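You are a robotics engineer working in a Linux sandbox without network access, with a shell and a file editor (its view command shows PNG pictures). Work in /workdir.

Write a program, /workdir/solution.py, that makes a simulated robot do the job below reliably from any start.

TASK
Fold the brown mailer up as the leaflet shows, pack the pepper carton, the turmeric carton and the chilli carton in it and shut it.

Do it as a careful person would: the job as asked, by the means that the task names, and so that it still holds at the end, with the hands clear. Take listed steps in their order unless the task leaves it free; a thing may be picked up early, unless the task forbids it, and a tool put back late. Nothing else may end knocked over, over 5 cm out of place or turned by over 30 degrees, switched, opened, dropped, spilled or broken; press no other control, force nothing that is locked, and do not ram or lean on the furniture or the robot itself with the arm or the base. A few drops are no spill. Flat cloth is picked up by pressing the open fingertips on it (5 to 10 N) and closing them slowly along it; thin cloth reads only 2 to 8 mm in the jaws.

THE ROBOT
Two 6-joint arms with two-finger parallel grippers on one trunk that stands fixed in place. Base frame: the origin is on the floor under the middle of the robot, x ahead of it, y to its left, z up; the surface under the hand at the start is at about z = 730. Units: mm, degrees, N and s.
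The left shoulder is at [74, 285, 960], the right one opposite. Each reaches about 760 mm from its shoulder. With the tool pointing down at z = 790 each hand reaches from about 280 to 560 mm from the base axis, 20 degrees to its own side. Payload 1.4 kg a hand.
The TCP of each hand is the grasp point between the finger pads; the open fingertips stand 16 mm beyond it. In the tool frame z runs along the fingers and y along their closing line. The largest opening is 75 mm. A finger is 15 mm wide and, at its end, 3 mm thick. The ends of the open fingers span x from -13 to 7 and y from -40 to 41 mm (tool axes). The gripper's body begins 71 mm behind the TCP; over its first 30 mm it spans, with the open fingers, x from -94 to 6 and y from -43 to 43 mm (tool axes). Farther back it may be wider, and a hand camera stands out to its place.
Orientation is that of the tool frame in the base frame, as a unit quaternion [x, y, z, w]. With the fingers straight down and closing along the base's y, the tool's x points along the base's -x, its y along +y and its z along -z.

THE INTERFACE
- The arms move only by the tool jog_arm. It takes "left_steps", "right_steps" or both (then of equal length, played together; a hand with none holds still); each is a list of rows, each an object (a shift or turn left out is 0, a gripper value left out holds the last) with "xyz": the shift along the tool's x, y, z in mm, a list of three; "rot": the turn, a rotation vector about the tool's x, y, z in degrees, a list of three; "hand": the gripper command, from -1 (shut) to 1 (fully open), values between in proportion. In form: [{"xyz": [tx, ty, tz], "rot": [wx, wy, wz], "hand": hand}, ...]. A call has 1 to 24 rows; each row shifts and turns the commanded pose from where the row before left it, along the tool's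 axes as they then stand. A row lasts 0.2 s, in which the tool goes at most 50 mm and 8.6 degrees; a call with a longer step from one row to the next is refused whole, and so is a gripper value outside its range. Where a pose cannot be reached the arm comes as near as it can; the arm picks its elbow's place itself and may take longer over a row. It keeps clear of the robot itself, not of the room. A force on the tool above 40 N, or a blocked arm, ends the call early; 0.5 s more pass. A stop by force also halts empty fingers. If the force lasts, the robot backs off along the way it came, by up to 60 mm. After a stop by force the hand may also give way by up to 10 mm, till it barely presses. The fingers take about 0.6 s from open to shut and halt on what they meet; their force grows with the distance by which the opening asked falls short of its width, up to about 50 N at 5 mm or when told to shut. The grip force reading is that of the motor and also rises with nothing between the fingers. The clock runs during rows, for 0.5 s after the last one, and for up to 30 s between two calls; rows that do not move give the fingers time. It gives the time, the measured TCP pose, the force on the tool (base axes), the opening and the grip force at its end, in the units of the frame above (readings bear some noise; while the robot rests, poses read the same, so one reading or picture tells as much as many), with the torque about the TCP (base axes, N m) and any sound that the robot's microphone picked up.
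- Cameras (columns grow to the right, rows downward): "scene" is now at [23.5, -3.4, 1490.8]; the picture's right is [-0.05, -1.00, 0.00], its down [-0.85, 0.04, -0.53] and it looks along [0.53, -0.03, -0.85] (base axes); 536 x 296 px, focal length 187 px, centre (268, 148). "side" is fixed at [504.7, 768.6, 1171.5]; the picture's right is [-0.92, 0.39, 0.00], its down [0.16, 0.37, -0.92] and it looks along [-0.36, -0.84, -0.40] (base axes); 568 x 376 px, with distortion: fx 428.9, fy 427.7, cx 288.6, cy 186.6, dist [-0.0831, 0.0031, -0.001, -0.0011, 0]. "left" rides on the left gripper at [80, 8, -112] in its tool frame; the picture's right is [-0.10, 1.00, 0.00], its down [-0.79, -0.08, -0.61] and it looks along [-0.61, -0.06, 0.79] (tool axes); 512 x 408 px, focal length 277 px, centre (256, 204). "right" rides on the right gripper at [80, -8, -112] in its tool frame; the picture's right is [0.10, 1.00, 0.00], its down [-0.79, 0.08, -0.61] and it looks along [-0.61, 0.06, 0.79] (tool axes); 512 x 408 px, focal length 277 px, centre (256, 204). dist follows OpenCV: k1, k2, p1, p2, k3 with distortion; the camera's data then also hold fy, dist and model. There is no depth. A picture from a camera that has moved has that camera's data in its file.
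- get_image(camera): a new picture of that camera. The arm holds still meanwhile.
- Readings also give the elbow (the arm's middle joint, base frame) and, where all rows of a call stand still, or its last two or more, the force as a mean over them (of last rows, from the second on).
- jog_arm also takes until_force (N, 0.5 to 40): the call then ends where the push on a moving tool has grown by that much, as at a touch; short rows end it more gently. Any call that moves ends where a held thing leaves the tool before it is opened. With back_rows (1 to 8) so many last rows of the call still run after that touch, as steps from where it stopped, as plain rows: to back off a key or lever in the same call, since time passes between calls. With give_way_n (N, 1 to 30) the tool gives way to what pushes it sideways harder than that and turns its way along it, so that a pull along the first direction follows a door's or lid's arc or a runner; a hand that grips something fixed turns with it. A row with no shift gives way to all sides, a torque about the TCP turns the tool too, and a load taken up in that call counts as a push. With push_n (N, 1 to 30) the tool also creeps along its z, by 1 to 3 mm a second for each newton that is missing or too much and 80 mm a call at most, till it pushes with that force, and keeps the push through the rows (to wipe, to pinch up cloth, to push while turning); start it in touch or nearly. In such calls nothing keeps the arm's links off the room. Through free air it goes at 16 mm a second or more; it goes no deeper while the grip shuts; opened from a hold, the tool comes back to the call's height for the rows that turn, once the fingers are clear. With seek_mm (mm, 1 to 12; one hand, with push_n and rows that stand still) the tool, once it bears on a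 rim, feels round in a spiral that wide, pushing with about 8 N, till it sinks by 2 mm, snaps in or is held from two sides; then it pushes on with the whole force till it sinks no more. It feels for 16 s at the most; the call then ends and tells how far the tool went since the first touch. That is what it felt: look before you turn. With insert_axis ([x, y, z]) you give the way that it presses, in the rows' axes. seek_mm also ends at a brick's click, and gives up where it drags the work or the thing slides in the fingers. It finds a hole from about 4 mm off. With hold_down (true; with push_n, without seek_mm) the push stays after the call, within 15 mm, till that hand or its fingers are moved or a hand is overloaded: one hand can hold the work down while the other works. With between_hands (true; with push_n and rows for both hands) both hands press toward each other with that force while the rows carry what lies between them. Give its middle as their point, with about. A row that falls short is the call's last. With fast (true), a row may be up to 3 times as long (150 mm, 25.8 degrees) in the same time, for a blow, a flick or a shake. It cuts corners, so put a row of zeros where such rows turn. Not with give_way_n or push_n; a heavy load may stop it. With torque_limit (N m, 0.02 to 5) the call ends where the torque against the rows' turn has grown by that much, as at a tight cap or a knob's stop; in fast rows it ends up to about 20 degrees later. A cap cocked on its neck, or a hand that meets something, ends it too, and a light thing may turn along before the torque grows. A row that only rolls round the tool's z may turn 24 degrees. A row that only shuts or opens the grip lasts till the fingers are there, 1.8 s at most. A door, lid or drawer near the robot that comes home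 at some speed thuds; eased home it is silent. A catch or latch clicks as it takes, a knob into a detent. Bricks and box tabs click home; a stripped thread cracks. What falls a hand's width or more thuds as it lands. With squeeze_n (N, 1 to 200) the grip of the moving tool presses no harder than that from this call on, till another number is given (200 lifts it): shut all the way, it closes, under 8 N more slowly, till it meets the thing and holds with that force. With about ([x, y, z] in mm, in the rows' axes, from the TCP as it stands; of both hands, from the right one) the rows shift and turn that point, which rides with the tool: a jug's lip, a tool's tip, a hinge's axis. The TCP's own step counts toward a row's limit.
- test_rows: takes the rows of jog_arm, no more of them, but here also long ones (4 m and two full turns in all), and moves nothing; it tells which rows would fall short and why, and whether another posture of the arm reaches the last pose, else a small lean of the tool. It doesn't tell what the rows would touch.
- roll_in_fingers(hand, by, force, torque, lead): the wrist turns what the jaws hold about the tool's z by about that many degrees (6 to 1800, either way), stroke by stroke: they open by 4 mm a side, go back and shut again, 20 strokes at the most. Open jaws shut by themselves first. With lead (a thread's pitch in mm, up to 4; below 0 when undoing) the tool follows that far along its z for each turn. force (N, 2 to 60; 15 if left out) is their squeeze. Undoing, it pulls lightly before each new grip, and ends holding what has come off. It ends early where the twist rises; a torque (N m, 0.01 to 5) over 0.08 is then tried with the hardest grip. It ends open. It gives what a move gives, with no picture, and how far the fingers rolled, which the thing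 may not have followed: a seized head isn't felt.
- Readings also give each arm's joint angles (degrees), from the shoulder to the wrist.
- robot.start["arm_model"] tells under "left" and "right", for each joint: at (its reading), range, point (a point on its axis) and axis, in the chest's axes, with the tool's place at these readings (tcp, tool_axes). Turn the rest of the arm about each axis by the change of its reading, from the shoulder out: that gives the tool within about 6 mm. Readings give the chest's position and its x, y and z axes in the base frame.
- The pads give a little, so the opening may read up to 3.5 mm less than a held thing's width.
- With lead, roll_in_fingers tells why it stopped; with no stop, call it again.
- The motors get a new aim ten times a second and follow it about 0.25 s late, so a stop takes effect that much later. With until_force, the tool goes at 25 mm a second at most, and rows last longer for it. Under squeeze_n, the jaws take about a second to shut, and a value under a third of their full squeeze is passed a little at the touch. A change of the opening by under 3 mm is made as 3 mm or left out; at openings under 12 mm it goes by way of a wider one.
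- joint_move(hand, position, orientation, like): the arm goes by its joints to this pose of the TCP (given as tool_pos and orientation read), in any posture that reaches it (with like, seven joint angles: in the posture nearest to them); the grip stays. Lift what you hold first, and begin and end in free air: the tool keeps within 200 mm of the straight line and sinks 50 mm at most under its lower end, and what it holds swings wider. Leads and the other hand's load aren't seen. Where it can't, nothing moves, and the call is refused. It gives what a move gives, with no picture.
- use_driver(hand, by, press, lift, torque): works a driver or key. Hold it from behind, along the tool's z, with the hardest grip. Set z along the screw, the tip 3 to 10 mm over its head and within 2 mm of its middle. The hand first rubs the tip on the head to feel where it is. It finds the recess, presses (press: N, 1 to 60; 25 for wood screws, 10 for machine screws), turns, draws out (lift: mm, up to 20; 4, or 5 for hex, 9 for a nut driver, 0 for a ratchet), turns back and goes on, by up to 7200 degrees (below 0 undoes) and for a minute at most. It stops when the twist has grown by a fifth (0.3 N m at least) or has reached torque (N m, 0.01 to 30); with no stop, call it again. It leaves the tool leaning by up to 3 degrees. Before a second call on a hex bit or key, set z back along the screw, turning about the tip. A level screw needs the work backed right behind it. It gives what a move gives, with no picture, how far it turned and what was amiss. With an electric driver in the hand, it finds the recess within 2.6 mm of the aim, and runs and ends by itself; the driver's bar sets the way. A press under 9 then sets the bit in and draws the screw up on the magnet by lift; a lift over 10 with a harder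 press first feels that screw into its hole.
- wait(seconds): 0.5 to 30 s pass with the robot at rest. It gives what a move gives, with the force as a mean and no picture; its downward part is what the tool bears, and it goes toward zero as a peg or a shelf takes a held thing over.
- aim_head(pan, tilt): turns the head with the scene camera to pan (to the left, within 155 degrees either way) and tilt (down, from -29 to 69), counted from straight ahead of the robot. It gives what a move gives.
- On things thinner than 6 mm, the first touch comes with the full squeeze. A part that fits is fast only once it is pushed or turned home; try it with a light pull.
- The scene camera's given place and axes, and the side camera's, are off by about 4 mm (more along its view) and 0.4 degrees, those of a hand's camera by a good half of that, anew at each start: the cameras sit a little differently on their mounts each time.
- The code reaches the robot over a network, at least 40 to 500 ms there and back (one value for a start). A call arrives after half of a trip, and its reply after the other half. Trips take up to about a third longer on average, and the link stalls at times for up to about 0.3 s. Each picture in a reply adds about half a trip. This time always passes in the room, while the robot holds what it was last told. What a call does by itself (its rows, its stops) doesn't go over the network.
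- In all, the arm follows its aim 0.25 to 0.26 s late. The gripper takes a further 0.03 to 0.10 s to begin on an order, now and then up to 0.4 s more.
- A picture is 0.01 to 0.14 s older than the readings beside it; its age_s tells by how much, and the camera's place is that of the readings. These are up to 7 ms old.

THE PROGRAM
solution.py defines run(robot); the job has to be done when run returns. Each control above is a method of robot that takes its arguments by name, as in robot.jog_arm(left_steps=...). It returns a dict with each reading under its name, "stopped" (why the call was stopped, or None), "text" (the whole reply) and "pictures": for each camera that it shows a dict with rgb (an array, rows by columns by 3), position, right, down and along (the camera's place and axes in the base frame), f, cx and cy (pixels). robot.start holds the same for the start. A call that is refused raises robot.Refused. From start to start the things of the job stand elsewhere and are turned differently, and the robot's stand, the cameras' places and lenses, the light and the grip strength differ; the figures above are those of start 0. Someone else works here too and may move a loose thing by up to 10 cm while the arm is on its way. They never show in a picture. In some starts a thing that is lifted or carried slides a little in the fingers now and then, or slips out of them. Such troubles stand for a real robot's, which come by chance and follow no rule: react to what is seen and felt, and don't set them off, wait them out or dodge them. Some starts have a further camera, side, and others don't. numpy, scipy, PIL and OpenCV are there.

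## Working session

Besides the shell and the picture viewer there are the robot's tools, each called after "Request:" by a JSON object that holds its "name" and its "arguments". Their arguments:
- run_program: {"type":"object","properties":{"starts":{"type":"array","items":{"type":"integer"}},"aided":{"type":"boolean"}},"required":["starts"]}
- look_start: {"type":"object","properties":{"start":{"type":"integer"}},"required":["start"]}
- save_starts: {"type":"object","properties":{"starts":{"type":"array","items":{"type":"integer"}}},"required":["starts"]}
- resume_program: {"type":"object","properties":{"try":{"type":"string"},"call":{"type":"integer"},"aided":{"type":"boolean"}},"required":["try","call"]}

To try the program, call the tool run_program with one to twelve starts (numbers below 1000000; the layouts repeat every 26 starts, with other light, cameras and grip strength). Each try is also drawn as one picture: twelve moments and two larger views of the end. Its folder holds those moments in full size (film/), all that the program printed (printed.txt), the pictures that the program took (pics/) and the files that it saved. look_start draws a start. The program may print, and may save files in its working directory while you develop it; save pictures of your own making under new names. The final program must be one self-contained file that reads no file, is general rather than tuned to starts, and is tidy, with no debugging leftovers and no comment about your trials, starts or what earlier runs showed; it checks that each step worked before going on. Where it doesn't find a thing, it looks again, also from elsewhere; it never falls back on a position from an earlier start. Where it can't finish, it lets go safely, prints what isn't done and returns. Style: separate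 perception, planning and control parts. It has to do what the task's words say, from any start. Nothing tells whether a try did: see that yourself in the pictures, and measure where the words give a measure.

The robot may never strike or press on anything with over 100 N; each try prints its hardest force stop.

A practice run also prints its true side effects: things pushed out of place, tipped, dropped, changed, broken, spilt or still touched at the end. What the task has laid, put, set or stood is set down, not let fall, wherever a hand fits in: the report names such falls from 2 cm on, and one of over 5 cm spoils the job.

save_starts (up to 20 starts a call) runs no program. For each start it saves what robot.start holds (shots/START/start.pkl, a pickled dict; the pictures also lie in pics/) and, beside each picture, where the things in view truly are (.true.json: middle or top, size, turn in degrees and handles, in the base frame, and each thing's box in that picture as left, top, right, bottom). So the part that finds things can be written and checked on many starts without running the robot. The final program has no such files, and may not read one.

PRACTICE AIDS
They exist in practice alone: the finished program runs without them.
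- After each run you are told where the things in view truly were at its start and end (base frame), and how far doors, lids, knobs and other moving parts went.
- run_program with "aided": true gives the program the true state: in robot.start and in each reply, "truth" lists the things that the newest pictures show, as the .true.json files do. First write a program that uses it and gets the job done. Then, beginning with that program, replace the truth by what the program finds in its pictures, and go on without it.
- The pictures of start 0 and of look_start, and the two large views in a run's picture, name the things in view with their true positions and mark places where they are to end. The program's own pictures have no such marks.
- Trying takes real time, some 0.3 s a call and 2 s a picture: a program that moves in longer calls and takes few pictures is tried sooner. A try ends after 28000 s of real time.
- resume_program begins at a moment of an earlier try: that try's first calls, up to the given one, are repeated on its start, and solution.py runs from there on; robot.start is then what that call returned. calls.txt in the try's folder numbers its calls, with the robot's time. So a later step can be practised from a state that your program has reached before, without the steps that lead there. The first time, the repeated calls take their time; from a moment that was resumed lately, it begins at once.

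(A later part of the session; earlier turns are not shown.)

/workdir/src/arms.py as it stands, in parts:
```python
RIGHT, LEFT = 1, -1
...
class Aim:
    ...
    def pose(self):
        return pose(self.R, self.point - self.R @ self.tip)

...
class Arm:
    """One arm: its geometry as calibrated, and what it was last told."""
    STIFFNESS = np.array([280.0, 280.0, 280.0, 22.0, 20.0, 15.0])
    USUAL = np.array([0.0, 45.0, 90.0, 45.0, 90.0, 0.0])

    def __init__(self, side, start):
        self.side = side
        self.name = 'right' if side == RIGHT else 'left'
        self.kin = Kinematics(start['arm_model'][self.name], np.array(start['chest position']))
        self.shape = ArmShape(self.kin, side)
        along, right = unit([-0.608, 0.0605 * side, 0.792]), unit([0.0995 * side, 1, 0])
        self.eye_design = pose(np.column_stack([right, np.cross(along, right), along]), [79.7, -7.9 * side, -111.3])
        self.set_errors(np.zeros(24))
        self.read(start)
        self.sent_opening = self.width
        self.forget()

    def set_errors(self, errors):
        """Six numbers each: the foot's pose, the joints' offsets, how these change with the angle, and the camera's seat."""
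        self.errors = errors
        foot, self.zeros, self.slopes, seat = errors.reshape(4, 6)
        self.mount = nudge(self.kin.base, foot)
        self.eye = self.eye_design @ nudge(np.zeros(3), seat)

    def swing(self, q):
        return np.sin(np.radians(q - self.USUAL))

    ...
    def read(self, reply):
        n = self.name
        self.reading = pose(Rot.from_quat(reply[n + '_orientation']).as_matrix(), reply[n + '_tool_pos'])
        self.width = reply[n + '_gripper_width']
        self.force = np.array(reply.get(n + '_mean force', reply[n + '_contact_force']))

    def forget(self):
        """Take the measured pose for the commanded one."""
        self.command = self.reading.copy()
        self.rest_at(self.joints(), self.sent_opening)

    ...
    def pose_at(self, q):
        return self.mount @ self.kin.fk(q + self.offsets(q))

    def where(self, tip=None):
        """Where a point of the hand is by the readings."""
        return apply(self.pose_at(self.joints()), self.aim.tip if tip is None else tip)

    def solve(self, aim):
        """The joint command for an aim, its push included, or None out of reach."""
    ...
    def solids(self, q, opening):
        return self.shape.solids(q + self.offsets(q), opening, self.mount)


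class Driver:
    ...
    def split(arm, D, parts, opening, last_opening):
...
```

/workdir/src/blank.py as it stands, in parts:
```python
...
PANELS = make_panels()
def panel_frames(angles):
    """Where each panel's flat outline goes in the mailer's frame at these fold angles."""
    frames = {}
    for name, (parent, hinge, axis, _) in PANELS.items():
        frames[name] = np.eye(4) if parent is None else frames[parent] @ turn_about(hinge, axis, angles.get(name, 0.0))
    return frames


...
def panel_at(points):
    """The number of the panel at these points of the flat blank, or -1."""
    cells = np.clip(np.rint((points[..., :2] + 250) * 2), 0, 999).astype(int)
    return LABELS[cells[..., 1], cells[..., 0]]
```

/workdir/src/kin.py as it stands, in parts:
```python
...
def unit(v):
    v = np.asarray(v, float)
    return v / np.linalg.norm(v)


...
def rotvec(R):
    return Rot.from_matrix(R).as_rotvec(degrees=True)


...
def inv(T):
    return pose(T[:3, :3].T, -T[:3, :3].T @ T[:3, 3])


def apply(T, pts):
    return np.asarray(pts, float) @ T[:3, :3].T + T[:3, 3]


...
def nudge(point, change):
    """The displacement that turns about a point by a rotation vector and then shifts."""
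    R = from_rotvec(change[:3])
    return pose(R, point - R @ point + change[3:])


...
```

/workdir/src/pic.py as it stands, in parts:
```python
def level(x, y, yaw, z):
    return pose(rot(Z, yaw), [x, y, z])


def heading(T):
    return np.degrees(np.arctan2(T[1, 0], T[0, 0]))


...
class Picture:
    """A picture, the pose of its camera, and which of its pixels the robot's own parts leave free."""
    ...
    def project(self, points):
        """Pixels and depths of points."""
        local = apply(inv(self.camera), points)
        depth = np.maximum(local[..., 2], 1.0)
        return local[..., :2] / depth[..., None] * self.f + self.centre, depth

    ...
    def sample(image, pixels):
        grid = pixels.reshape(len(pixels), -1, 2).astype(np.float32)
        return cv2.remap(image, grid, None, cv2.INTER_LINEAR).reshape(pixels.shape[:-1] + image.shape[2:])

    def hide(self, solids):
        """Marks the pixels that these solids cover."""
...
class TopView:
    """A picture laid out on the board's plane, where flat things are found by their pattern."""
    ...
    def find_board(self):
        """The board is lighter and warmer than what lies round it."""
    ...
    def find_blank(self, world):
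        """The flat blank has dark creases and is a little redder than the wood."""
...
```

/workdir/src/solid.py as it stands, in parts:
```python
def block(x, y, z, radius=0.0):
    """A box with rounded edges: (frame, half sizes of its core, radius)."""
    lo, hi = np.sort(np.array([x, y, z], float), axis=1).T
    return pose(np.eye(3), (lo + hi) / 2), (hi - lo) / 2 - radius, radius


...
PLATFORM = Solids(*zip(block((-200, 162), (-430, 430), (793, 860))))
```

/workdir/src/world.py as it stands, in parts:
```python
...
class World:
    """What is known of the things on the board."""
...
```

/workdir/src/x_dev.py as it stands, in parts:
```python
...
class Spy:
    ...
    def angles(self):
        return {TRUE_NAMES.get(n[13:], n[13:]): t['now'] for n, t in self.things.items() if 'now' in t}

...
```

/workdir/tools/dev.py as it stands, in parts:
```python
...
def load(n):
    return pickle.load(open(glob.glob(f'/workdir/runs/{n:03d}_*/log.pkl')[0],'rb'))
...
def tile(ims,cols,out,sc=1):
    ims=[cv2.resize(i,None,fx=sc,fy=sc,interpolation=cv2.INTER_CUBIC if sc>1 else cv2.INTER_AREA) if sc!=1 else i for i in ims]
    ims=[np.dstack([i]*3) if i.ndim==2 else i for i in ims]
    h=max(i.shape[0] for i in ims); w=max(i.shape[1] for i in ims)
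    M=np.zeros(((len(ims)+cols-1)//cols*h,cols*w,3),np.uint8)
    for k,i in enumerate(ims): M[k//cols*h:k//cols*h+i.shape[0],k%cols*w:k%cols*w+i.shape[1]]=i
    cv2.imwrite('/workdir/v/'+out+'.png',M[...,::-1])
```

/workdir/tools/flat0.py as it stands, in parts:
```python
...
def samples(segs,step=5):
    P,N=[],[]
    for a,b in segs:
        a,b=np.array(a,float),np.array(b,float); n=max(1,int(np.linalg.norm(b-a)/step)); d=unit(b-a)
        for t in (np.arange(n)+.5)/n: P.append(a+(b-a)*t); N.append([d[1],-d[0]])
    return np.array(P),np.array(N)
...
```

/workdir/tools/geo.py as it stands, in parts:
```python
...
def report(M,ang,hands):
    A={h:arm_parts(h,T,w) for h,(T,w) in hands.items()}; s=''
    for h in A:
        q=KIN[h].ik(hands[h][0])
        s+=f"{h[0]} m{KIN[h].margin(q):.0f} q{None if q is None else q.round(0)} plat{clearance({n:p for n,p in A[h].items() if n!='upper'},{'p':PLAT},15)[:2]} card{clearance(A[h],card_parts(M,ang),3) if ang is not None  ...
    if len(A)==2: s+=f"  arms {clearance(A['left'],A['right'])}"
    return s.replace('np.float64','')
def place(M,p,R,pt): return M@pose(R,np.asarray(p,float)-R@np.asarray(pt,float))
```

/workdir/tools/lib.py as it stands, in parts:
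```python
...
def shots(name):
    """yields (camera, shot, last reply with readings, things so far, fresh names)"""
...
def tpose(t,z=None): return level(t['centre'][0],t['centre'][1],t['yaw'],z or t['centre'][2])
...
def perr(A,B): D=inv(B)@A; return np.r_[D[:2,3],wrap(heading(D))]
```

```bash
cd /workdir; python3 - <<'E'
s=open('/workdir/src/arms.py').read()
s=s.replace("along, right = unit([-0.608, 0.0605 * side, 0.792]), unit([0.0995 * side, 1, 0])","along, right = unit([-0.61, 0.061 * side, 0.792]), unit([0.1 * side, 1, 0])").replace("[79.7, -7.9 * side, -111.3]","[80, -8 * side, -111.5]")
s=s.replace("USUAL = np.array([0.0, 45.0, 90.0, 45.0, 90.0, 0.0])","USUAL = np.array([10.0, 40.0, 95.0, 35.0, 75.0, 0.0])")
open('/workdir/src/arms.py','w').write(s)
E
cat > src/track.py <<'E'


CREASES = [name for name in PANELS if name != 'base']
NUMBER = {name: k for k, name in enumerate(PANELS)}


def lineage(name):
    return [] if name == 'base' else lineage(PANELS[name][0]) + [name]


class Edges:
    """Short straight pieces of the mailer's cut edges and creases, and of the board's rim."""
    SAMPLES = 8
    BOARD = len(PANELS)

    def __init__(self):
        rows = []
        for k, (parent, _, _, outline) in enumerate(PANELS.values()):
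            for points in self.pieces(outline, 22):
                along = unit(points[-1] - points[0])
                beside = set(panel_at(points.mean(0) + np.outer([-1, 1], np.cross(along, Z))).tolist()) - {k}
                if beside <= {-1, NUMBER.get(parent)}:
                    rows.append((points, k, max(beside, default=-1)))
        corners = np.array([[1, 1, 0], [-1, 1, 0], [-1, -1, 0], [1, -1, 0]]) * [*BOARD / 2, 0]
        rows += [(points, self.BOARD, -1) for points in self.pieces(corners, 45)]
        self.points, self.panel, self.mate = map(np.array, zip(*rows))
        self.moved_by = np.array([[crease in lineage(name) for crease in CREASES] for name in [*PANELS, 'base']])[self.panel]

    def pieces(self, outline, longest):
        for a, b in zip(outline, np.roll(outline, -1, 0)):
            count = int(np.ceil(np.linalg.norm(b - a) / longest))
            if np.linalg.norm(b - a) > 8:
                t = (np.arange(count * self.SAMPLES) + 0.5) / (count * self.SAMPLES)
                yield from (a + (b - a) * t[:, None]).reshape(count, -1, 3)


EDGES = Edges()


class Sighting:
    """The pieces of edge that a picture should show, and how strongly it shows an edge at each offset across them."""
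    PAD = 9

    def __init__(self, picture, mailer, board, angles, reach, wanted=True):
        eye = picture.camera[:3, 3]
        self.frames = np.array([mailer @ F for F in panel_frames(angles).values()] + [board])
        self.reach, index = reach, np.flatnonzero(np.broadcast_to(wanted, len(EDGES.panel)))
        frames, flat = self.frames[EDGES.panel[index]], EDGES.points[index].copy()
        local_eye = np.einsum('nji,nj->ni', frames[:, :3, :3], eye - frames[:, :3, 3])
        on_board, crease = EDGES.panel[index] == EDGES.BOARD, EDGES.mate[index] >= 0
        side_seen = ((local_eye - flat[:, 0]) * np.cross(flat[:, -1] - flat[:, 0], Z)).sum(1) > 0
        flat[..., 2] = np.select([crease, on_board & side_seen], [0.8 * np.sign(local_eye[:, 2]), -BOARD_THICKNESS])[:, None]
        points = flat @ frames[:, :3, :3].transpose(0, 2, 1) + frames[:, None, :3, 3]
        pixels, depth = picture.project(points)
        shown = (picture.sample(picture.free, pixels) > 0.99) & (depth > 30) & ~self.covered(points, eye, index)
        run = pixels[:, -1] - pixels[:, 0]
        length = np.linalg.norm(run, axis=1)
        keep = (shown.sum(1) >= 5) & (length > 2.5) & (depth.min(1) > 30)
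        self.index, self.points, self.on_board = index[keep], points[keep].mean(1), on_board[keep]
        if not keep.any():
            self.table, self.weight = np.zeros((0, 2 * reach + 1)), np.zeros(0)
            return
        self.pixels, shown, frames = pixels[keep].mean(1), shown[keep], frames[keep]
        self.normals = run[keep] @ [[0, 1], [-1, 0]] / length[keep, None]
        local = apply(inv(picture.camera), self.points)
        slant = (self.normals * local[:, :2]).sum(1) / local[:, 2]
        self.gradient = np.column_stack([self.normals, -slant]) * picture.f / local[:, 2:] @ picture.camera[:3, :3].T
        fold = np.array([0.0] + [angles[name] for name in CREASES] + [0.0])[EDGES.panel[self.index]]
        self.band = crease[keep] & (np.abs(fold) < 25) & (local_eye[keep, 2] > 0)
        in_plane = np.linalg.norm(np.cross(self.gradient, frames[:, :3, 2]), axis=1)
        self.step = np.where(self.band, np.clip(in_plane, 0.6, 2.5), 1.0)
        self.weight = np.minimum(1, length[keep] * shown.mean(1) / 10) * np.where(self.on_board, 0.5, 1)
        offsets = np.arange(-reach - self.PAD, reach + self.PAD + 1)[:, None, None] * (self.step[:, None] * self.normals)
        grid = pixels[keep][:, None] + offsets.transpose(1, 0, 2)[:, :, None]
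        free = picture.sample(picture.free, grid) * shown[:, None]
        profile = (picture.sample(picture.tones, grid) * free[..., None]).sum(2) / (free.sum(2)[..., None] + 1e-6)
        self.table = self.respond(profile, free.sum(2) > 3.5)

    def covered(self, points, eye, index):
        """Which points lie behind a panel other than their own."""
        hidden = np.zeros(points.shape[:2], bool)
        way = np.linalg.norm(points - eye, axis=2)
        for k, T in enumerate(self.frames[:-1]):
            p, e = apply(inv(T), points), apply(inv(T), eye)
            t = p[..., 2] / (p[..., 2] - e[2] + 1e-9)
            hit = (t * way > 3) & (t < 1) & (panel_at(p + t[..., None] * (e - p)) == k)
            hidden |= hit & ((EDGES.panel[index] != k) & (EDGES.mate[index] != k))[:, None]
        return hidden

    def respond(self, profile, known):
        """Cut edges and folds show as a step or a thin dark line, flat creases as a dark band."""
        span = lambda data, a, b: sum(np.roll(data, -t, 1) for t in range(a, b + 1)) / (b - a + 1)
        light = profile[..., 0]
        step = (span(profile, 1, 2) - span(profile, -2, -1)) / STEP_SCALE
        line = (np.minimum(span(light, 2, 3), span(light, -3, -2)) - light) / LINE_SCALE
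        band = ((span(light, 4, 6) + span(light, -6, -4)) / 2 - span(light, -1, 1)
                - 0.3 * np.abs(span(light, 4, 6) - span(light, -6, -4))) / BAND_SCALE
        power = np.where(self.band[:, None], np.maximum(band, 0) ** 2, (step ** 2).sum(2) + np.maximum(line, 0) ** 2)
        strength = np.log1p(power) * (np.where(self.band[:, None], span(known * 1.0, -6, 6), span(known * 1.0, -3, 3)) > 0.99)
        return np.tanh(np.maximum(strength - span(strength, -5, 5), 0) / PEAK_SCALE)[:, self.PAD:-self.PAD]

    def peaks(self):
        """The offset (pixels) and strength of the likeliest edge across each piece."""
        ticks = np.arange(-self.reach, self.reach + 1)
        best = (self.table * np.exp(-0.5 * (ticks / self.reach) ** 2)).argmax(1)
        near = self.table ** 2 * (np.abs(ticks - ticks[best, None]) <= 2)
        return (near @ ticks) / (near.sum(1) + 1e-9) * self.step, self.table[np.arange(len(best)), best]

    def support(self):
        """How well each piece is borne out close to its expected place."""
        return self.table[:, self.reach - 1:self.reach + 2].max(1)


STEP_SCALE, LINE_SCALE, BAND_SCALE, PEAK_SCALE = np.array([0.05, 0.012, 0.04]), 0.025, 0.02, 0.8
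BOARD_THICKNESS = 10.0


def twists(T):
    """Columns of (turn, shift) for a degree about, and a millimetre along, each axis of a frame."""
    turns = T[:3, :3] * np.pi / 180
    return np.block([[turns, np.zeros((3, 3))], [np.cross(T[:3, 3], turns.T).T, T[:3, :3]]])


def hinge_twist(T, point, axis):
    turn = T[:3, :3] @ axis * np.pi / 180
    return np.r_[turn, np.cross(apply(T, point), turn)]


class Tracker:
    """Keeps the mailer's pose, its fold angles and the arms' calibration in step with the pictures (a Kalman filter)."""
    MAILER, BOARD, FOLDS, ROCK, WOBBLE = slice(0, 3), slice(3, 6), slice(6, 22), slice(22, 25), slice(25, 31)
    ARM = {RIGHT: slice(31, 55), LEFT: slice(55, 79)}
    LEVEL, UPRIGHT = [3, 4, 2], [0, 1, 5]
    ARM_SPREAD = [0.7] * 3 + [7, 7, 3] + [1.2, 1.5, 1.5, 2.2, 2.2, 2.5] + [0.5, 1.2, 1.2, 1.2, 1.2, 0.7] + [0.3] * 3 + [1.3, 1.3, 2.2]
    WOBBLE_SPREAD = [0.35] * 3 + [1.0] * 3
    FINGERTIP = np.array([6.5, 38.7, 16.5])

    def __init__(self, arms, world):
        self.arms, self.world = arms, world
        self.cov = np.diag(np.r_[[5, 5, 1.5], [6, 6, 0.7], [0.3] * 16, np.zeros(9), self.ARM_SPREAD * 2] ** 2)
        self.random = np.random.default_rng(0)

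    def loosen(self, shift=0.0, turn=0.0, **folds):
        """The mailer may have moved, and these creases turned, by about so much."""
        spread = np.zeros(len(self.cov))
        spread[self.MAILER] = shift, shift, turn
        spread[self.FOLDS] = [folds.get(name, 0.0) for name in CREASES]
        self.cov += np.diag(spread ** 2)

    def gather(self):
        w, x = self.world, np.zeros(len(self.cov))
        x[self.MAILER], x[self.BOARD] = ([*T[:2, 3], heading(T)] for T in (w.mailer, w.board))
        x[self.FOLDS] = [w.angles[name] for name in CREASES]
        for side, arm in self.arms.items():
            x[self.ARM[side]] = arm.errors
        return x

    def adopt(self, x):
        w = self.world
        w.mailer, w.board = level(*x[self.MAILER], w.board_z + 1), level(*x[self.BOARD], w.board_z)
        w.angles.update(zip(CREASES, x[self.FOLDS]))
        for side, arm in self.arms.items():
            arm.recalibrate(x[self.ARM[side]].copy())

    def sight(self, x, reach, wanted=True):
        """The edges as they would lie in the picture if the state were x."""
        arm = self.arm
        if arm:
            arm.set_errors(x[self.ARM[arm.side]])
            self.tool = arm.pose_at(arm.joints()) @ nudge(np.zeros(3), x[self.WOBBLE])
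            self.picture.camera = self.tool @ arm.eye
        z = self.world.board_z
        mailer = level(*x[self.MAILER], z + 1) @ nudge(np.zeros(3), np.insert(x[self.ROCK], [2, 2, 2], 0))
        return Sighting(self.picture, mailer, level(*x[self.BOARD], z), dict(zip(CREASES, x[self.FOLDS])), reach, wanted)

    def slopes(self, seen):
        """By how many pixels each piece moves across itself for each part of the state."""
        lever = np.column_stack([np.cross(seen.points, seen.gradient), seen.gradient])
        J, on_mailer = np.zeros((len(lever), len(self.cov))), ~seen.on_board[:, None]
        mailer, board = (twists(pose(np.eye(3), T[:3, 3])) for T in seen.frames[[0, -1]])
        J[:, self.MAILER] = lever @ mailer[:, self.LEVEL] * on_mailer
        J[:, self.ROCK] = lever @ twists(seen.frames[0])[:, self.UPRIGHT] * on_mailer
        J[:, self.BOARD] = lever @ board[:, self.LEVEL] * ~on_mailer
        hinges = [hinge_twist(seen.frames[NUMBER[name]], *PANELS[name][1:3]) for name in CREASES]
        J[:, self.FOLDS] = lever @ np.transpose(hinges) * EDGES.moved_by[seen.index]
        if arm := self.arm:
            q = arm.joints()
            links = arm.mount @ np.array(arm.kin.frames(q + arm.offsets(q)))
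            joints = np.transpose([hinge_twist(*joint) for joint in zip(links, arm.kin.points, arm.kin.axes)])
            parts = [twists(pose(np.eye(3), arm.kin.base)), joints, joints * arm.swing(q), twists(self.picture.camera)]
            J[:, self.ARM[arm.side]] = -lever @ np.hstack(parts)
            J[:, self.WOBBLE] = -lever @ twists(self.tool)
        return J

    def search(self, x, cov, wanted):
        """The likeliest state over a wide range, found by drawing ever closer samples."""
        seen = self.sight(x, 2, wanted)
        if len(seen.index) < 8:
            return x
        J = self.slopes(seen) / seen.step[:, None]
        spread = np.sqrt(np.percentile(np.einsum('ni,ij,nj->n', J, cov, J), 80))
        seen = self.sight(x, int(np.clip(3 * spread, 6, 70)), wanted)
        values, vectors = np.linalg.eigh(cov)
        root = vectors * np.sqrt(np.maximum(values, 0))
        _, sizes, modes = np.linalg.svd(J @ root, full_matrices=False)
        basis = root @ modes[sizes > 0.3 * np.sqrt(len(J))].T
        moves, rows, count = J @ basis, np.arange(len(J)), basis.shape[1]
        ticks = np.arange(-seen.reach, seen.reach + 1)

        def scores(z, width):
            soft = (seen.table[:, :, None] * np.exp(-0.5 * ((ticks[:, None] - ticks) / width) ** 2)).max(1)
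            soft = np.pad((soft - soft.mean(1, keepdims=True) * (seen.reach > 12)) * seen.weight[:, None], ((0, 0), (1, 1)))
            cells = np.clip(np.rint(z @ moves.T) + seen.reach + 1, 0, len(ticks) + 1).astype(int)
            return soft[rows, cells].sum(1) - 0.25 * (z ** 2).sum(1)

        if not count:
            return x
        z, width = self.random.normal(size=(6000, count)) * 1.2, max(spread / 4, 1.5)
        whitening = 1 / np.sqrt((moves ** 2).mean(0))
        for _ in range(9):
            best = z[np.argsort(scores(z, width))[-40:]]
            z = np.repeat(best, 40, 0)
            z += self.random.normal(size=z.shape) * np.minimum(0.7 * width * whitening, 0.6) * (np.arange(len(z)) % 40 > 0)[:, None]
            width = max(0.72 * width, 1.2)
        return x + basis @ best[-1]

    def scan(self, x, crease, spread, unsure):
        """The angle of one crease at which the panels that hang on it are borne out best."""
        k = self.FOLDS.start + CREASES.index(crease)
        others = [n for n, name in enumerate(CREASES) if name in unsure and crease in lineage(name)[:-1]]
        wanted = EDGES.moved_by[:, CREASES.index(crease)] & ~(EDGES.moved_by[:, others].any(1) & (EDGES.mate != NUMBER[crease]))
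        wanted &= (EDGES.panel != NUMBER[crease]) | (EDGES.mate < 0)
        trials = x[k] + np.linspace(-3, 3, 2 * int(min(spread * 1.2, 16)) + 1) * spread
        scores = []
        for angle in trials:
            seen = self.sight(np.r_[x[:k], angle, x[k + 1:]], 2, wanted)
            scores.append((seen.support() - 0.3) @ seen.weight - 0.25 * ((angle - x[k]) / spread) ** 2)
        return np.r_[x[:k], trials[np.argmax(scores)], x[k + 1:]]

    def fingertips(self):
        """Rows of (slopes, miss in pixels) that tie the camera's seat to the open fingertips in its picture."""
        rows, picture = [], self.picture
        for tip in apply(self.tool, self.FINGERTIP * [[1, -1, 1], [1, 1, 1]]):
            pixel, _ = picture.project(tip)
            grid = pixel + np.dstack(np.meshgrid(np.arange(-12, 12, 0.25), np.arange(-12, 16, 0.25)))
            light = np.exp(picture.sample(picture.tones, grid)[..., 0])
            dark, bright = np.percentile(light[-16:], 20), np.percentile(light[:12], 5)
            finger = light < (dark + bright) / 2
            top = finger.any(1).argmax()
            if bright > 2 * dark and finger[top:].any(1).all() and 12 < top < 84:
                found = np.array([grid[top:top + 8][finger[top:top + 8]][:, 0].mean(), grid[top, 0, 1]])
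                seats = [picture.project(apply(picture.camera @ inv(nudge(np.zeros(3), d)) @ inv(picture.camera), tip))[0] for d in np.eye(6)]
                J = np.zeros((2, len(self.cov)))
                J[:, self.ARM[self.arm.side]][:, 18:] = (np.array(seats) - pixel).T
                rows += zip(J, found - pixel)
        return rows

    def refine(self, prior, x, cov):
        for reach in (4, 3, 3):
            seen = self.sight(x, reach)
            if len(seen.index) < 8:
                return prior, cov, seen
            miss, strength = seen.peaks()
            noise = 1.0 + (0.8 * np.linalg.norm(seen.gradient, axis=1)) ** 2
            J, weight = self.slopes(seen), seen.weight * np.maximum(strength - 0.15, 0) / (noise + miss ** 2)
            for row, off in self.fingertips() if self.arm and self.arm.width > 73 else ():
                J, miss, weight = np.vstack([J, row]), np.r_[miss, off], np.r_[weight, 0.5]
            after = np.linalg.solve(np.eye(len(x)) + cov @ (J.T * weight) @ J, cov)
            x = prior + after @ (J.T * weight) @ (miss + J @ (x - prior))
        return x, (after + after.T) / 2, self.sight(x, 2)

    def update(self, picture, arm=None):
        """Fits the model to a picture. Gives the share of the mailer's edges in view that the picture bears out."""
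        self.picture, self.arm = picture, arm
        prior, cov = self.gather(), self.cov.copy()
        self.sight(prior, 1)
        picture.hide(PLATFORM)
        for other in self.arms.values():
            picture.hide(other.solids(other.joints(), other.width))
        for part, spread in ((self.ROCK, [0.5, 0.5, 0.5]), (self.WOBBLE, self.WOBBLE_SPREAD)):
            cov[part], cov[:, part] = 0, 0
            cov[part, part] = np.diag(np.square(spread))
        spreads = dict(zip(CREASES, np.sqrt(np.diag(cov)[self.FOLDS])))
        unsure = [name for name in CREASES if spreads[name] > 3]
        loose = EDGES.moved_by[:, [CREASES.index(name) for name in unsure]].sum(1)
        own_crease = np.isin(EDGES.panel, [NUMBER[name] for name in unsure]) & (EDGES.mate >= 0)
        x = self.search(prior, cov, loose <= own_crease)
        for crease in unsure:
            x = self.scan(x, crease, spreads[crease], unsure)
        x, cov, self.seen = self.refine(prior, x, cov)
        weight = self.seen.weight * ~self.seen.on_board
        share = self.seen.support() @ weight / (weight.sum() + 3)
        if arm:
            arm.set_errors(prior[self.ARM[arm.side]])
        if share > 0.3:
            self.cov = cov
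            self.adopt(x)
        return share
E
python3 - <<'E'
s=open('/workdir/src/arms.py').read()
s=s.replace('''    def swing(self, q):''','''    def recalibrate(self, errors):
        """Takes a new calibration; the hand stays where it is, so its aim changes."""
        q = self.solve(replace(self.aim, force=np.zeros(3)))
        self.set_errors(errors)
        T = self.pose_at(q)
        self.aim = replace(self.aim, point=apply(T, self.aim.tip), R=T[:3, :3])

    def swing(self, q):''')
open('/workdir/src/arms.py','w').write(s)
E
cat >> tools/lib.py <<'E'
def draw(shot,seen,pic=None,text=''):
    im=shot['rgb'].copy()
    if pic is not None: im=(im*(.5+.5*pic.free[...,None])).astype(np.uint8)
    if len(seen.index):
        for p,n,s in zip(seen.pixels,seen.normals,seen.support()):
            d=np.array([-n[1],n[0]])*4
            cv2.line(im,tuple(np.int32((p-d)*16)),tuple(np.int32((p+d)*16)),(0,0,255) if s>.4 else (255,0,0),1,cv2.LINE_AA,4)
    cv2.putText(im,text,(4,14),0,.45,(255,255,255),1,cv2.LINE_AA)
    return im
E
cat > tools/t_flat.py <<'E'
exec(open('/workdir/tools/lib.py').read())
ims=[]
for n in sys.argv[1].split(','):
    st,S=shots(f'032_start{n}'); arms={s:Arm(s,st) for s in (1,-1)}; w=World(); tr=Tracker(arms,w)
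    for k,(cam,shot,last,th,_) in enumerate(S):
        for a in arms.values(): a.read(last); a.forget()
        p=Picture(shot); arm={'left':arms[-1],'right':arms[1]}.get(cam)
        if cam=='scene':
            p.hide(PLATFORM)
            for a in arms.values(): p.hide(a.solids(a.joints(),a.width))
            v=TopView(p,740.); w.board,_=v.find_board(); w.mailer,_=v.find_blank(w); w.mailer[2,3]=741
        before=arm.pose_at(arm.joints()) if arm else None; M0=w.mailer
        t=time.time(); share=tr.update(p,arm); t=time.time()-t
        s=f'{n} {k} {cam[0]} share {share:.2f} n {len(tr.seen.index)} t {t:.2f} M {perr(w.mailer,tpose(th["brown mailer"]))}'
        if arm:
            D=inv(inv(M0)@before)@inv(w.mailer)@tr.tool; s+=f' innov {rotvec(D[:3,:3])} {D[:3,3]} tips {[round(r[1],1) for r in tr.fingertips()]}'.replace('np.float64','')
        print(s); ims.append(draw(shot,tr.seen,p,f'{n} {k}')[:330,:512])
    for a in arms.values(): print(a.errors.reshape(4,6))
sel=[int(a) for a in sys.argv[2].split(',')] if len(sys.argv)>2 else range(9)
tile([ims[k] for k in sel],3,'a')
E
python3 tools/t_flat.py 13
```

```text
13 0 s share 0.71 n 214 t 0.16 M [1.9 1.4 0.3]
13 1 l share 0.70 n 114 t 0.25 M [1.9 1.4 0.2] innov [-1.2 -0.8 -0.2] [ 4.6  1.6 -3.7] tips [(-0.2), (0.8), (-0.6), (0.8)]
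13 2 r share 0.77 n 144 t 0.33 M [1.9 1.2 0.1] innov [ 1.4 -0.9 -4.9] [-2.5 -5.2 -1.6] tips [(-0.6), (0.5)]
13 3 l share 0.76 n 166 t 0.21 M [1.8 1.5 0.1] innov [-0.7 -0.2  0.1] [-0.3 -5.6  1.6] tips [(-0.2), (0.8)]
13 4 r share 0.80 n 179 t 0.21 M [1.9 1.5 0.1] innov [ 0.6  0.5 -0.8] [-0.7 -2.3  2.7] tips [(-0.7), (0.2), (0.8), (-0.2)]
13 5 l share 0.78 n 161 t 0.16 M [1.8 1.5 0. ] innov [-0.   0.2 -0.4] [ 0.6  0.4 -0.2] tips [(-0.2), (0.2), (-0.2), (0.2)]
13 6 r share 0.79 n 146 t 0.16 M [1.8 1.5 0. ] innov [ 0.3 -0.1  0.1] [ 0.4  0.3 -0.2] tips [(-0.5), (0.0), (0.5), (-0.5)]
13 7 l share 0.77 n 154 t 0.16 M [1.8 1.6 0. ] innov [-0.8 -0.2  0.2] [ 2.6  0.5 -2.4] tips [(0.4), (1.0)]
13 8 r share 0.77 n 140 t 0.16 M [1.8 1.6 0. ] innov [ 0.5 -0.  -0.1] [-0.3 -0.9 -0.2] tips [(0.3), (-0.8)]
13 9 l share 0.78 n 162 t 0.17 M [ 1.8  1.6 -0. ] innov [ 0.4 -0.3  0.4] [ 2.3 -3.4 -2. ] tips [(-11.0), (-6.5), (0.9), (1.0)]
13 10 r share 0.81 n 151 t 0.17 M [ 1.9  1.6 -0. ] innov [ 0.3  0.5 -0.5] [ 1.5 -1.1 -0.9] tips [(-0.4), (0.0), (0.3), (-0.2)]
13 11 l share 0.79 n 116 t 0.15 M [1.8 1.6 0. ] innov [ 0.  -0.3 -0.2] [-1.  -2.4  0.1] tips [(4.2), (1.8), (0.4), (0.5)]
13 12 r share 0.76 n 113 t 0.13 M [1.9 1.6 0. ] innov [-0.2  0.   0.1] [-0.4  0.3 -0.8] tips [(-0.4), (0.0), (0.1), (0.2)]
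13 13 l share 0.76 n 164 t 0.16 M [1.8 1.6 0. ] innov [-0.3  0.3 -0.2] [2.6 1.4 0.1] tips [(3.1), (1.5), (0.7), (0.5)]
13 14 r share 0.80 n 172 t 0.19 M [1.8 1.6 0. ] innov [ 0.1  0.1 -0. ] [ 0.6  0.  -0.2] tips [(-0.3), (0.2), (0.3), (-0.2)]
13 15 l share 0.83 n 120 t 0.15 M [1.8 1.6 0. ] innov [-0.1  0.1 -0. ] [-0.9 -1.1  2.8] tips [(2.7), (1.5)]
13 16 r share 0.82 n 118 t 0.16 M [1.8 1.6 0. ] innov [ 0.2 -0.2  0. ] [-1.4 -0.8 -0. ] tips [(-0.3), (0.2), (0.3), (-0.2)]
[[-0.3 -0.7 -0.  -2.8  1.1  0.3]
 [-0.1  0.4 -0.2 -1.1 -0.4 -4.8]
 [ 0.1  0.3  0.5  0.1 -0.5 -0.1]
 [ 0.1  0.   0.   0.9 -0.6  3.2]]
[[ 0.2 -1.1  0.1 -5.2 -0.6  1.1]
 [-0.1  0.2  0.1 -0.9  0.4  0. ]
 [ 0.2  0.2  0.2 -0.3 -1.   0.1]
 [ 0.3  0.2 -0.4  2.2 -2.3  0.4]]
```

View /workdir/v/a.png

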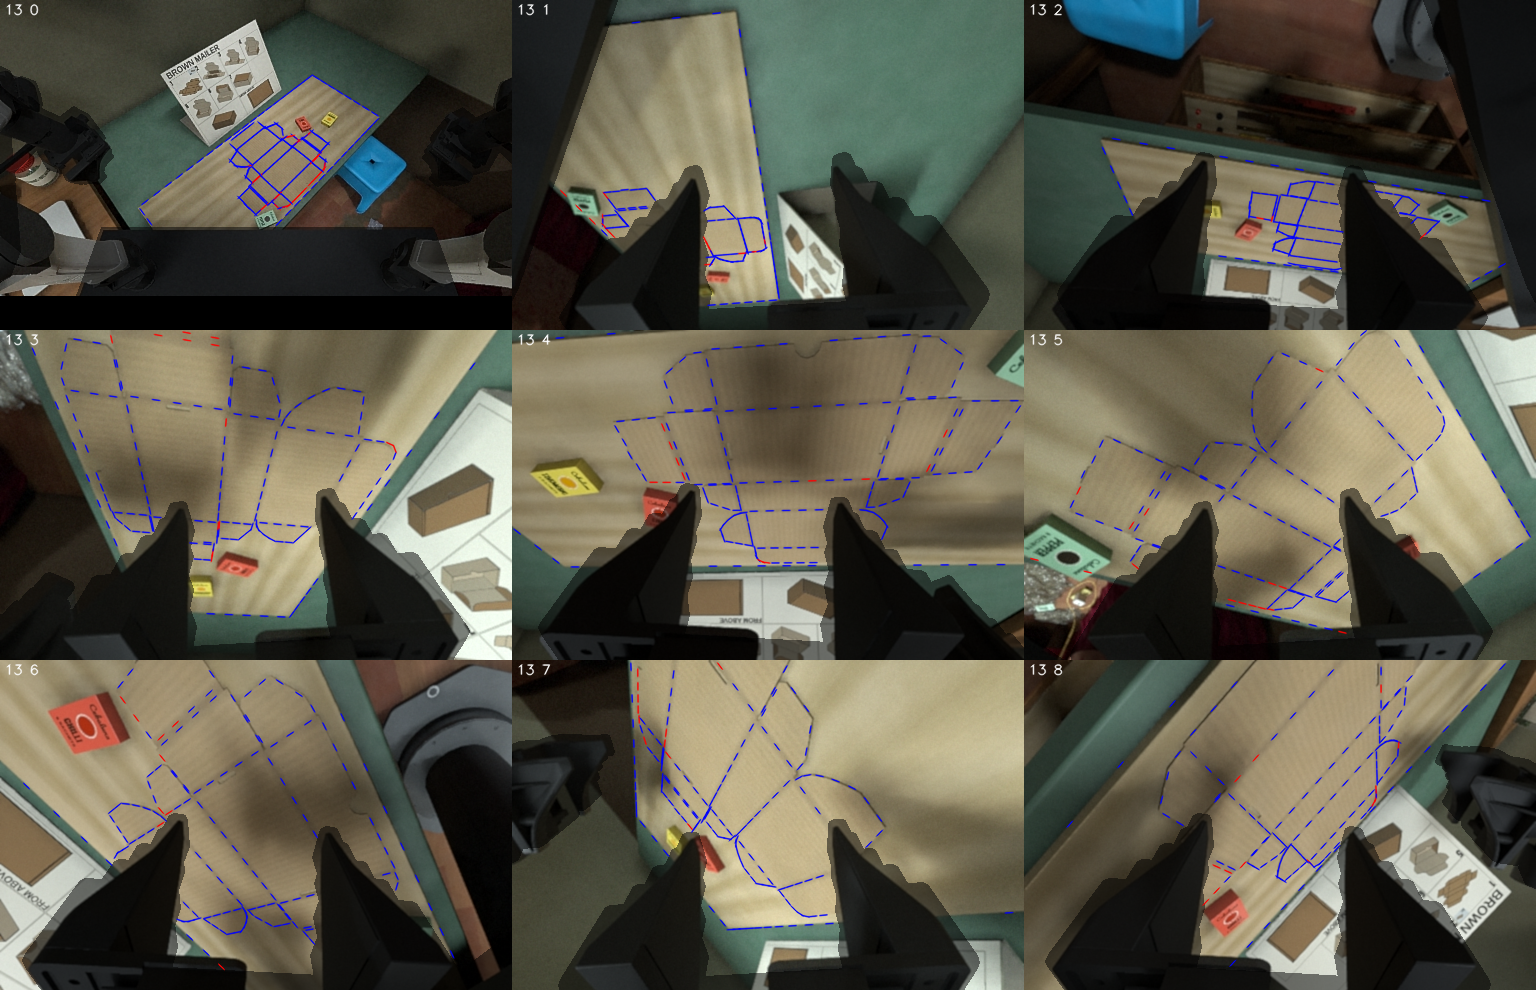

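```bash
cd /workdir; python3 - <<'E'
s=open('/workdir/src/track.py').read()
a=s.index('    def fingertips(self):'); b=s.index('    def refine(')
s=s[:a]+'''    def fingertips(self):
        """Rows of (slopes, miss in pixels, weight) that tie the camera's seat to the open fingertips in its picture."""
        rows, picture, seat = [], self.picture, self.ARM[self.arm.side].stop - 6
        for tip in apply(self.tool, self.FINGERTIP * [[1, -1, 1], [1, 1, 1]]):
            pixel, _ = picture.project(tip)
            grid = pixel + np.dstack(np.meshgrid(np.arange(-12, 12, 0.25), np.arange(-12, 16, 0.25)))
            light = np.exp(picture.sample(picture.tones, grid)[..., 0])
            dark, bright = np.percentile(light[-16:], 20), np.percentile(light[:12], 5)
            finger = light < (dark + bright) / 2
            top = finger.any(1).argmax()
            cap = grid[top:top + 8][finger[top:top + 8]]
            if bright > 2 * dark and finger[top:].any(1).all() and 12 < top < 84 and np.ptp(cap[:, 0]) < 9:
                miss = np.array([cap[:, 0].mean(), cap[0, 1]]) - pixel
                J = np.zeros((2, len(self.cov)))
                for k, change in enumerate(np.eye(6)):
                    J[:, seat + k] = picture.project(apply(picture.camera @ inv(nudge(np.zeros(3), change)) @ inv(picture.camera), tip))[0] - pixel
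                if miss @ np.linalg.solve(J @ self.cov @ J.T + np.eye(2), miss) < 14:
                    rows += zip(J, miss, [0.5, 0.5])
        return rows

'''+s[b:]
s=s.replace('''for row, off in self.fingertips() if self.arm and self.arm.width > 73 else ():
                J, miss, weight = np.vstack([J, row]), np.r_[miss, off], np.r_[weight, 0.5]''','''for row, off, trust in self.fingertips() if self.arm and self.arm.width > 73 else ():
                J, miss, weight = np.vstack([J, row]), np.r_[miss, off], np.r_[weight, trust]''')
open('/workdir/src/track.py','w').write(s)
s=open('/workdir/tools/t_flat.py').read()
s=s.replace("        print(s);","""        x=tr.gather(); bad=[]
        for d in ([12,9,3],[-20,14,-5],[7,-25,8]):
            y=x.copy(); y[:3]+=d; import copy as cp; t2=cp.copy(tr); c=tr.cov.copy(); c[:3,:3]+=np.diag([9,9,2.]); c[25:31,25:31]=np.diag(np.square(tr.WOBBLE_SPREAD))
            y2=t2.search(y,c,True); _,_,sn=t2.refine(y,y2,c); wt=sn.weight*~sn.on_board; bad.append(sn.support()@wt/(wt.sum()+3)); tr.sight(x,1)
        print(s,np.round(bad,2).tolist());""")
open('/workdir/tools/t_flat.py','w').write(s)
E
python3 tools/t_flat.py 0,10,18 | cut -c1-170 | sed 's/tips.*)\]//'
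```

```text
0 0 s share 0.80 n 141 t 0.21 M [-1.9 -2.5 -0. ] [0.79, 0.46, 0.3]
0 1 l share 0.80 n 125 t 0.25 M [-2.1 -2.4  0. ] innov [ 2.4  0.1 -2.2] [ 0.5 -7.5  0.8]  [0.72, 0.48, 0.13]
0 2 r share 0.80 n 136 t 0.38 M [-1.8 -2.3  0.1] innov [-0.9 -0.5  0.5] [-1.7  5.5 -1.2]  [0.56, 0.53, 0.19]
0 3 l share 0.79 n 137 t 0.17 M [-1.6 -2.3  0.1] innov [-1.2  0.1 -0.1] [2.1 5.3 0.2]  [0.8, 0.22, 0.26]
0 4 r share 0.82 n 135 t 0.16 M [-1.6 -2.2  0.2] innov [ 1.6  0.  -0.2] [-0.5 -2.6  2.1]  [0.83, 0.26, 0.19]
0 5 l share 0.85 n 131 t 0.14 M [-1.6 -2.2  0.2] innov [-0.   0.1 -0.2] [0.4 1.  0.5]  [0.85, 0.86, 0.24]
0 6 r share 0.84 n 144 t 0.18 M [-1.6 -2.2  0.2] innov [ 0.   0.  -0.1] [-0.1 -0.4 -0.2]  [0.84, 0.36, 0.23]
0 7 l share 0.80 n 126 t 0.23 M [-1.5 -2.2  0.2] innov [-0.6 -0.5 -0.1] [-2.3  2.6 -1.2]  [0.81, 0.25, 0.27]
0 8 r share 0.81 n 129 t 0.17 M [-1.5 -2.2  0.1] innov [ 0.8 -0.   0. ] [ 0.  -1.6 -0.2]  [0.82, 0.54, 0.31]
0 9 l share 0.73 n 44 t 0.10 M [-1.5 -2.2  0.1] innov [-0.3  0.1  0. ] [-0.1  0.5  0.1]  [0.42, 0.31, 0.45]
0 10 r share 0.72 n 42 t 0.08 M [-1.5 -2.2  0.1] innov [ 0.4  0.2 -0.3] [ 0.3 -0.7  0. ]  [0.63, 0.18, 0.43]
0 11 l share 0.83 n 103 t 0.19 M [-1.5 -2.1  0.1] innov [ 0.1 -0.3 -0. ] [-0.2 -0.2  0.2]  [0.84, 0.83, 0.27]
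0 12 r share 0.83 n 98 t 0.14 M [-1.5 -2.1  0.2] innov [ 0.1 -0.5  0.1] [-0.6 -0.4  0.3]  [0.83, 0.3, 0.49]
0 13 l share 0.79 n 160 t 0.18 M [-1.5 -2.1  0.2] innov [-0.   0.1  0.1] [ 0.3  0.7 -0.7]  [0.78, 0.54, 0.76]
0 14 r share 0.83 n 163 t 0.17 M [-1.5 -2.2  0.2] innov [0.1 0.  0. ] [ 0.5 -0.6 -0.8]  [0.83, 0.42, 0.53]
0 15 l share 0.81 n 106 t 0.17 M [-1.5 -2.2  0.2] innov [-0.2  0.   0. ] [-0.4 -0.5  0.1]  [0.81, 0.8, 0.28]
0 16 r share 0.85 n 101 t 0.14 M [-1.5 -2.2  0.2] innov [ 0.3 -0.2  0.1] [-1.3 -0.4 -0.5]  [0.84, 0.56, 0.23]
[[-0.3 -1.1 -0.   2.7  2.   0.9]
 [-0.1  0.5 -0.1  1.   0.1 -0. ]
 [-0.  -0.3  0.4  0.2 -0.7 -0.1]
 [-0.2  0.   0.1  0.5 -1.1  4.9]]
[[ 0.3 -0.7  0.1  5.5  1.9  0.8]
 [-0.3  0.2  0.2  2.4 -0.   1.7]
 [-0.1 -0.3  0.3  0.2 -0.8  0. ]
 [ 0.1  0.  -0.1  0.6 -1.1 -0.4]]
10 0 s share 0.76 n 209 t 0.24 M [-1.5 -4.8 -0.1] [0.76, 0.7, 0.3]
10 1 l share 0.82 n 140 t 0.47 M [-1.8 -5.  -0.2] innov [1.  0.2 0.7] [ 0.2 -4.1  2.4]  [0.79, 0.31, 0.42]
10 2 r share 0.82 n 136 t 0.32 M [-1.7 -4.8 -0.3] innov [ 2.1 -0.2 -3.3] [-5.1 -3.5 -1. ] tips [] [0.8, 0.3, 0.36]
10 3 l share 0.88 n 151 t 0.25 M [-1.7 -4.9 -0.1] innov [-1.2  0.8  0.9] [-0.4 11.   0.8]  [0.87, 0.25, 0.26]
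10 4 r share 0.86 n 160 t 0.25 M [-1.7 -4.9 -0.1] innov [ 1.1 -0.1 -0.7] [-0.9  0.6 -0.8]  [0.85, 0.12, 0.24]
10 5 l share 0.83 n 139 t 0.29 M [-1.7 -5.   0. ] innov [ 0.   0.2 -0.1] [ 0.4  0.7 -0.3]  [0.84, 0.34, 0.22]
10 6 r share 0.84 n 121 t 0.17 M [-1.7 -5.   0. ] innov [ 0.1  0.1 -0.1] [-0.1  0.6 -0.2]  [0.84, 0.22, 0.19]
10 7 l share 0.85 n 147 t 0.22 M [-1.7 -5.   0.1] innov [-0.8  0.  -0.2] [-1.   1.2 -0.4]  [0.83, 0.41, 0.46]
10 8 r share 0.80 n 136 t 0.19 M [-1.7 -5.   0.1] innov [ 0.3  0.2 -0.1] [ 0.7  0.  -0.7] tips [] [0.82, 0.25, 0.24]
10 9 l share 0.84 n 128 t 0.23 M [-1.7 -5.   0.1] innov [-0.2  0.1  0. ] [ 1.4  0.3 -0.8]  [0.84, 0.45, 0.29]
10 10 r share 0.84 n 138 t 0.21 M [-1.7 -5.   0. ] innov [ 0.3 -0.   0.1] [ 0.  -1.1 -1.6]  [0.84, 0.46, 0.29]
10 11 l share 0.88 n 102 t 0.15 M [-1.7 -5.   0. ] innov [ 0.1 -0.1 -0.2] [-0.7 -0.1 -0.7]  [0.87, 0.5, 0.27]
10 12 r share 0.84 n 115 t 0.15 M [-1.7 -5.   0. ] innov [-0.1 -0.1 -0.2] [-0.4  0.7  0.1]  [0.78, 0.24, 0.23]
10 13 l share 0.77 n 156 t 0.19 M [-1.7 -5.   0. ] innov [ 0.   0.3 -0. ] [0.2 0.  0.4]  [0.77, 0.52, 0.28]
10 14 r share 0.77 n 155 t 0.17 M [-1.7 -5.   0. ] innov [ 0.1  0.2 -0.2] [0.  0.2 0.7]  [0.76, 0.46, 0.21]
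10 15 l share 0.86 n 111 t 0.14 M [-1.7 -5.   0. ] innov [-0.  -0.2 -0.1] [-1.6  0.9  0.1]  [0.54, 0.59, 0.26]
10 16 r share 0.84 n 96 t 0.12 M [-1.7 -5.   0. ] innov [0.2 0.1 0.2] [ 1.1 -1.3  0.8]  [0.48, 0.23, 0.12]
[[-0.1 -0.8  0.2 -5.8  2.5  1.1]
 [ 0.5  0.5 -0.4 -1.6  1.1 -2.5]
 [ 0.2 -0.1  0.  -0.3 -0.2 -0. ]
 [-0.2 -0.1 -0.   0.   1.6  6.8]]
[[ 0.5 -0.8  0.2  5.5  0.1  0.8]
 [-0.6  0.6  0.2  1.5  0.3 -1.8]
 [ 0.1  0.2  0.3 -0.1 -0.5 -0.1]
 [-0.2  0.1  0.1  1.   1.2  5.5]]
18 0 s share 0.72 n 184 t 0.15 M [-0.6  1.1 -0.1] [0.65, 0.46, 0.27]
18 1 l share 0.76 n 130 t 0.28 M [-0.8  1.3 -0.5] innov [2.1 0.8 1.3] [-0.5 -8.9  5.7]  [0.74, 0.62, 0.32]
18 2 r share 0.78 n 150 t 0.30 M [-0.5  1.2 -0.4] innov [ 0.6 -0.3  1.5] [ 5.9  4.7 -1.7] tips [] [0.78, 0.54, 0.48]
18 3 l share 0.73 n 156 t 0.24 M [-0.9  1.3 -0.4] innov [-1.3  0.8  0.5] [-4.4 11.7 -4.7]  [0.75, 0.33, 0.23]
18 4 r share 0.80 n 177 t 0.19 M [-0.8  1.3 -0.4] innov [ 0.8 -0.3  0.2] [-4.1  3.2  2.2]  [0.8, 0.44, 0.26]
18 5 l share 0.75 n 146 t 0.15 M [-0.9  1.3 -0.4] innov [ 0.1  0.7 -0.3] [ 0.6  0.7 -0.6]  [0.75, 0.36, 0.23]
18 6 r share 0.80 n 142 t 0.18 M [-0.9  1.3 -0.4] innov [-0.1 -0.2  0.1] [ 0.7 -0.1  0.4]  [0.79, 0.41, 0.25]
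18 7 l share 0.81 n 146 t 0.16 M [-0.9  1.3 -0.4] innov [-0.6  0.  -0.3] [-1.5  1.4 -0.7]  [0.8, 0.83, 0.28]
18 8 r share 0.82 n 140 t 0.16 M [-0.9  1.3 -0.4] innov [0.7 0.4 0.3] [-1.   0.4  1.4]  [0.82, 0.5, 0.4]
18 9 l share 0.79 n 131 t 0.17 M [-0.9  1.3 -0.4] innov [0.  0.2 0.1] [ 1.3 -0.7  0.2]  [0.78, 0.76, 0.49]
18 10 r share 0.83 n 147 t 0.19 M [-0.9  1.3 -0.4] innov [ 0.   0.1 -0.3] [ 0.8 -0.7  0.4]  [0.84, 0.49, 0.56]
18 11 l share 0.79 n 113 t 0.15 M [-0.9  1.3 -0.4] innov [-0.2 -0.3 -0.2] [-0.7 -0.2 -0.4]  [0.79, 0.35, 0.21]
18 12 r share 0.84 n 107 t 0.15 M [-0.9  1.3 -0.4] innov [ 0.1 -0.1  0.2] [-0.7  0.   0.1]  [0.36, 0.47, 0.35]
18 13 l share 0.79 n 153 t 0.19 M [-1.   1.3 -0.4] innov [ 0.2  0.5 -0.2] [ 1.   0.7 -0.2]  [0.77, 0.43, 0.31]
18 14 r share 0.83 n 178 t 0.19 M [-1.   1.3 -0.4] innov [0.  0.  0.3] [ 0.5  0.5 -0. ]  [0.82, 0.69, 0.49]
[[-0.  -0.6  0.  -3.  -0.7 -1.1]
 [ 0.1  0.4 -0.1 -0.3  0.6  1.8]
 [ 0.   0.5  0.5 -0.1 -0.4 -0.2]
 [-0.1  0.2  0.1  2.5 -1.2  0.8]]
[[ 0.4 -0.7  0.  10.2 -3.9 -0.1]
 [-0.   0.2  0.3  2.8  1.  -2.2]
 [ 0.1  0.2  0.1 -0.2 -0.7  0.1]
 [ 0.1  0.2 -0.1  2.6  0.4  4.6]]
```

```bash
cd /workdir; cat > /tmp/a.py <<'E'
exec(open('/workdir/tools/lib.py').read())
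from scipy.optimize import least_squares
D=[]
for s in range(26):
    st=pickle.load(open(f'/workdir/shots/{s}/start.pkl','rb')); arms={k:Arm(k,st) for k in (1,-1)}; tr=Tracker(arms,World()); tr.cov*=4
    for k,a in arms.items():
        tr.arm=a; tr.picture=p=Picture(st['pictures'][a.name]); tr.tool=a.reading; p.camera=a.reading@a.eye
        rows=tr.fingertips()
        if len(rows)==4:
            px=p.project(apply(tr.tool,tr.FINGERTIP*[[1,-1,1],[1,1,1]]))[0]+np.reshape([r[1] for r in rows],(2,2)); D.append((a.eye,px-p.centre,k))
def res(x): 
    r=[]
    for E,px,k in D:
        q=apply(inv(E),[[x[0],-x[1],16],[x[0],x[1],16]]); r.append((q[:,:2]/q[:,2:]*276.9-px).ravel())
    return np.array(r)
s=least_squares(lambda x:res(x).ravel(),[6,39]); np.set_printoptions(precision=2); print(len(D),s.x); r=res(s.x); k=np.array([d[2] for d in D])
for h in (1,-1): print(h,(k==h).sum(),r[k==h].mean(0),r[k==h].std(0),'sep',(r[k==h][:,2]-r[k==h][:,0]).std())
E
python3 /tmp/a.py
cat > tools/cal1.py <<'E'
exec(open('/workdir/tools/lib.py').read())
L=pickle.load(open('/workdir/runs/004_start1/log.pkl','rb')); st=L['start']; th={t['name']:t for t in st['truth']}
arms={s:Arm(s,st) for s in (1,-1)}; w=World(); tr=Tracker(arms,w); w.mailer=tpose(th['brown mailer'],741)
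tr.cov[:3,:3]*=1e-4; I=[]
for k,e in enumerate([e for e in L['log'] if e['tag']=='shot']):
    if e['cam'] not in ('left','right'): continue
    for a in arms.values(): a.read(e['state']); a.forget()
    arm=arms[1 if e['cam']=='right' else -1]; before=arm.pose_at(arm.joints()); p=Picture(e['pic'])
    share=tr.update(p,arm); D=inv(before)@tr.tool
    if len(sys.argv)>1: print(k,e['cam'][0],e.get('name'),f'{share:.2f}',len(tr.seen.index),rotvec(D[:3,:3]),D[:3,3],arm.joints().round(0))
    if share>.6: I.append(D[:3,3])
print(len(I),np.sqrt((np.array(I)**2).sum(1)))
for a in arms.values(): print(a.errors.reshape(4,6))
pickle.dump(({s:a.errors for s,a in arms.items()},tr.cov,w.board),open('/workdir/v/cal1.pkl','wb'))
E
```

```text
25 [ 6.29 39.57]
1 4 [1.83 0.94 0.2  1.28] [0.42 3.75 1.65 3.4 ] sep 1.7813049841998303
-1 21 [ 0.91 -0.13  1.13 -0.48] [3.08 2.5  3.05 2.71] sep 2.5420845752392607
```

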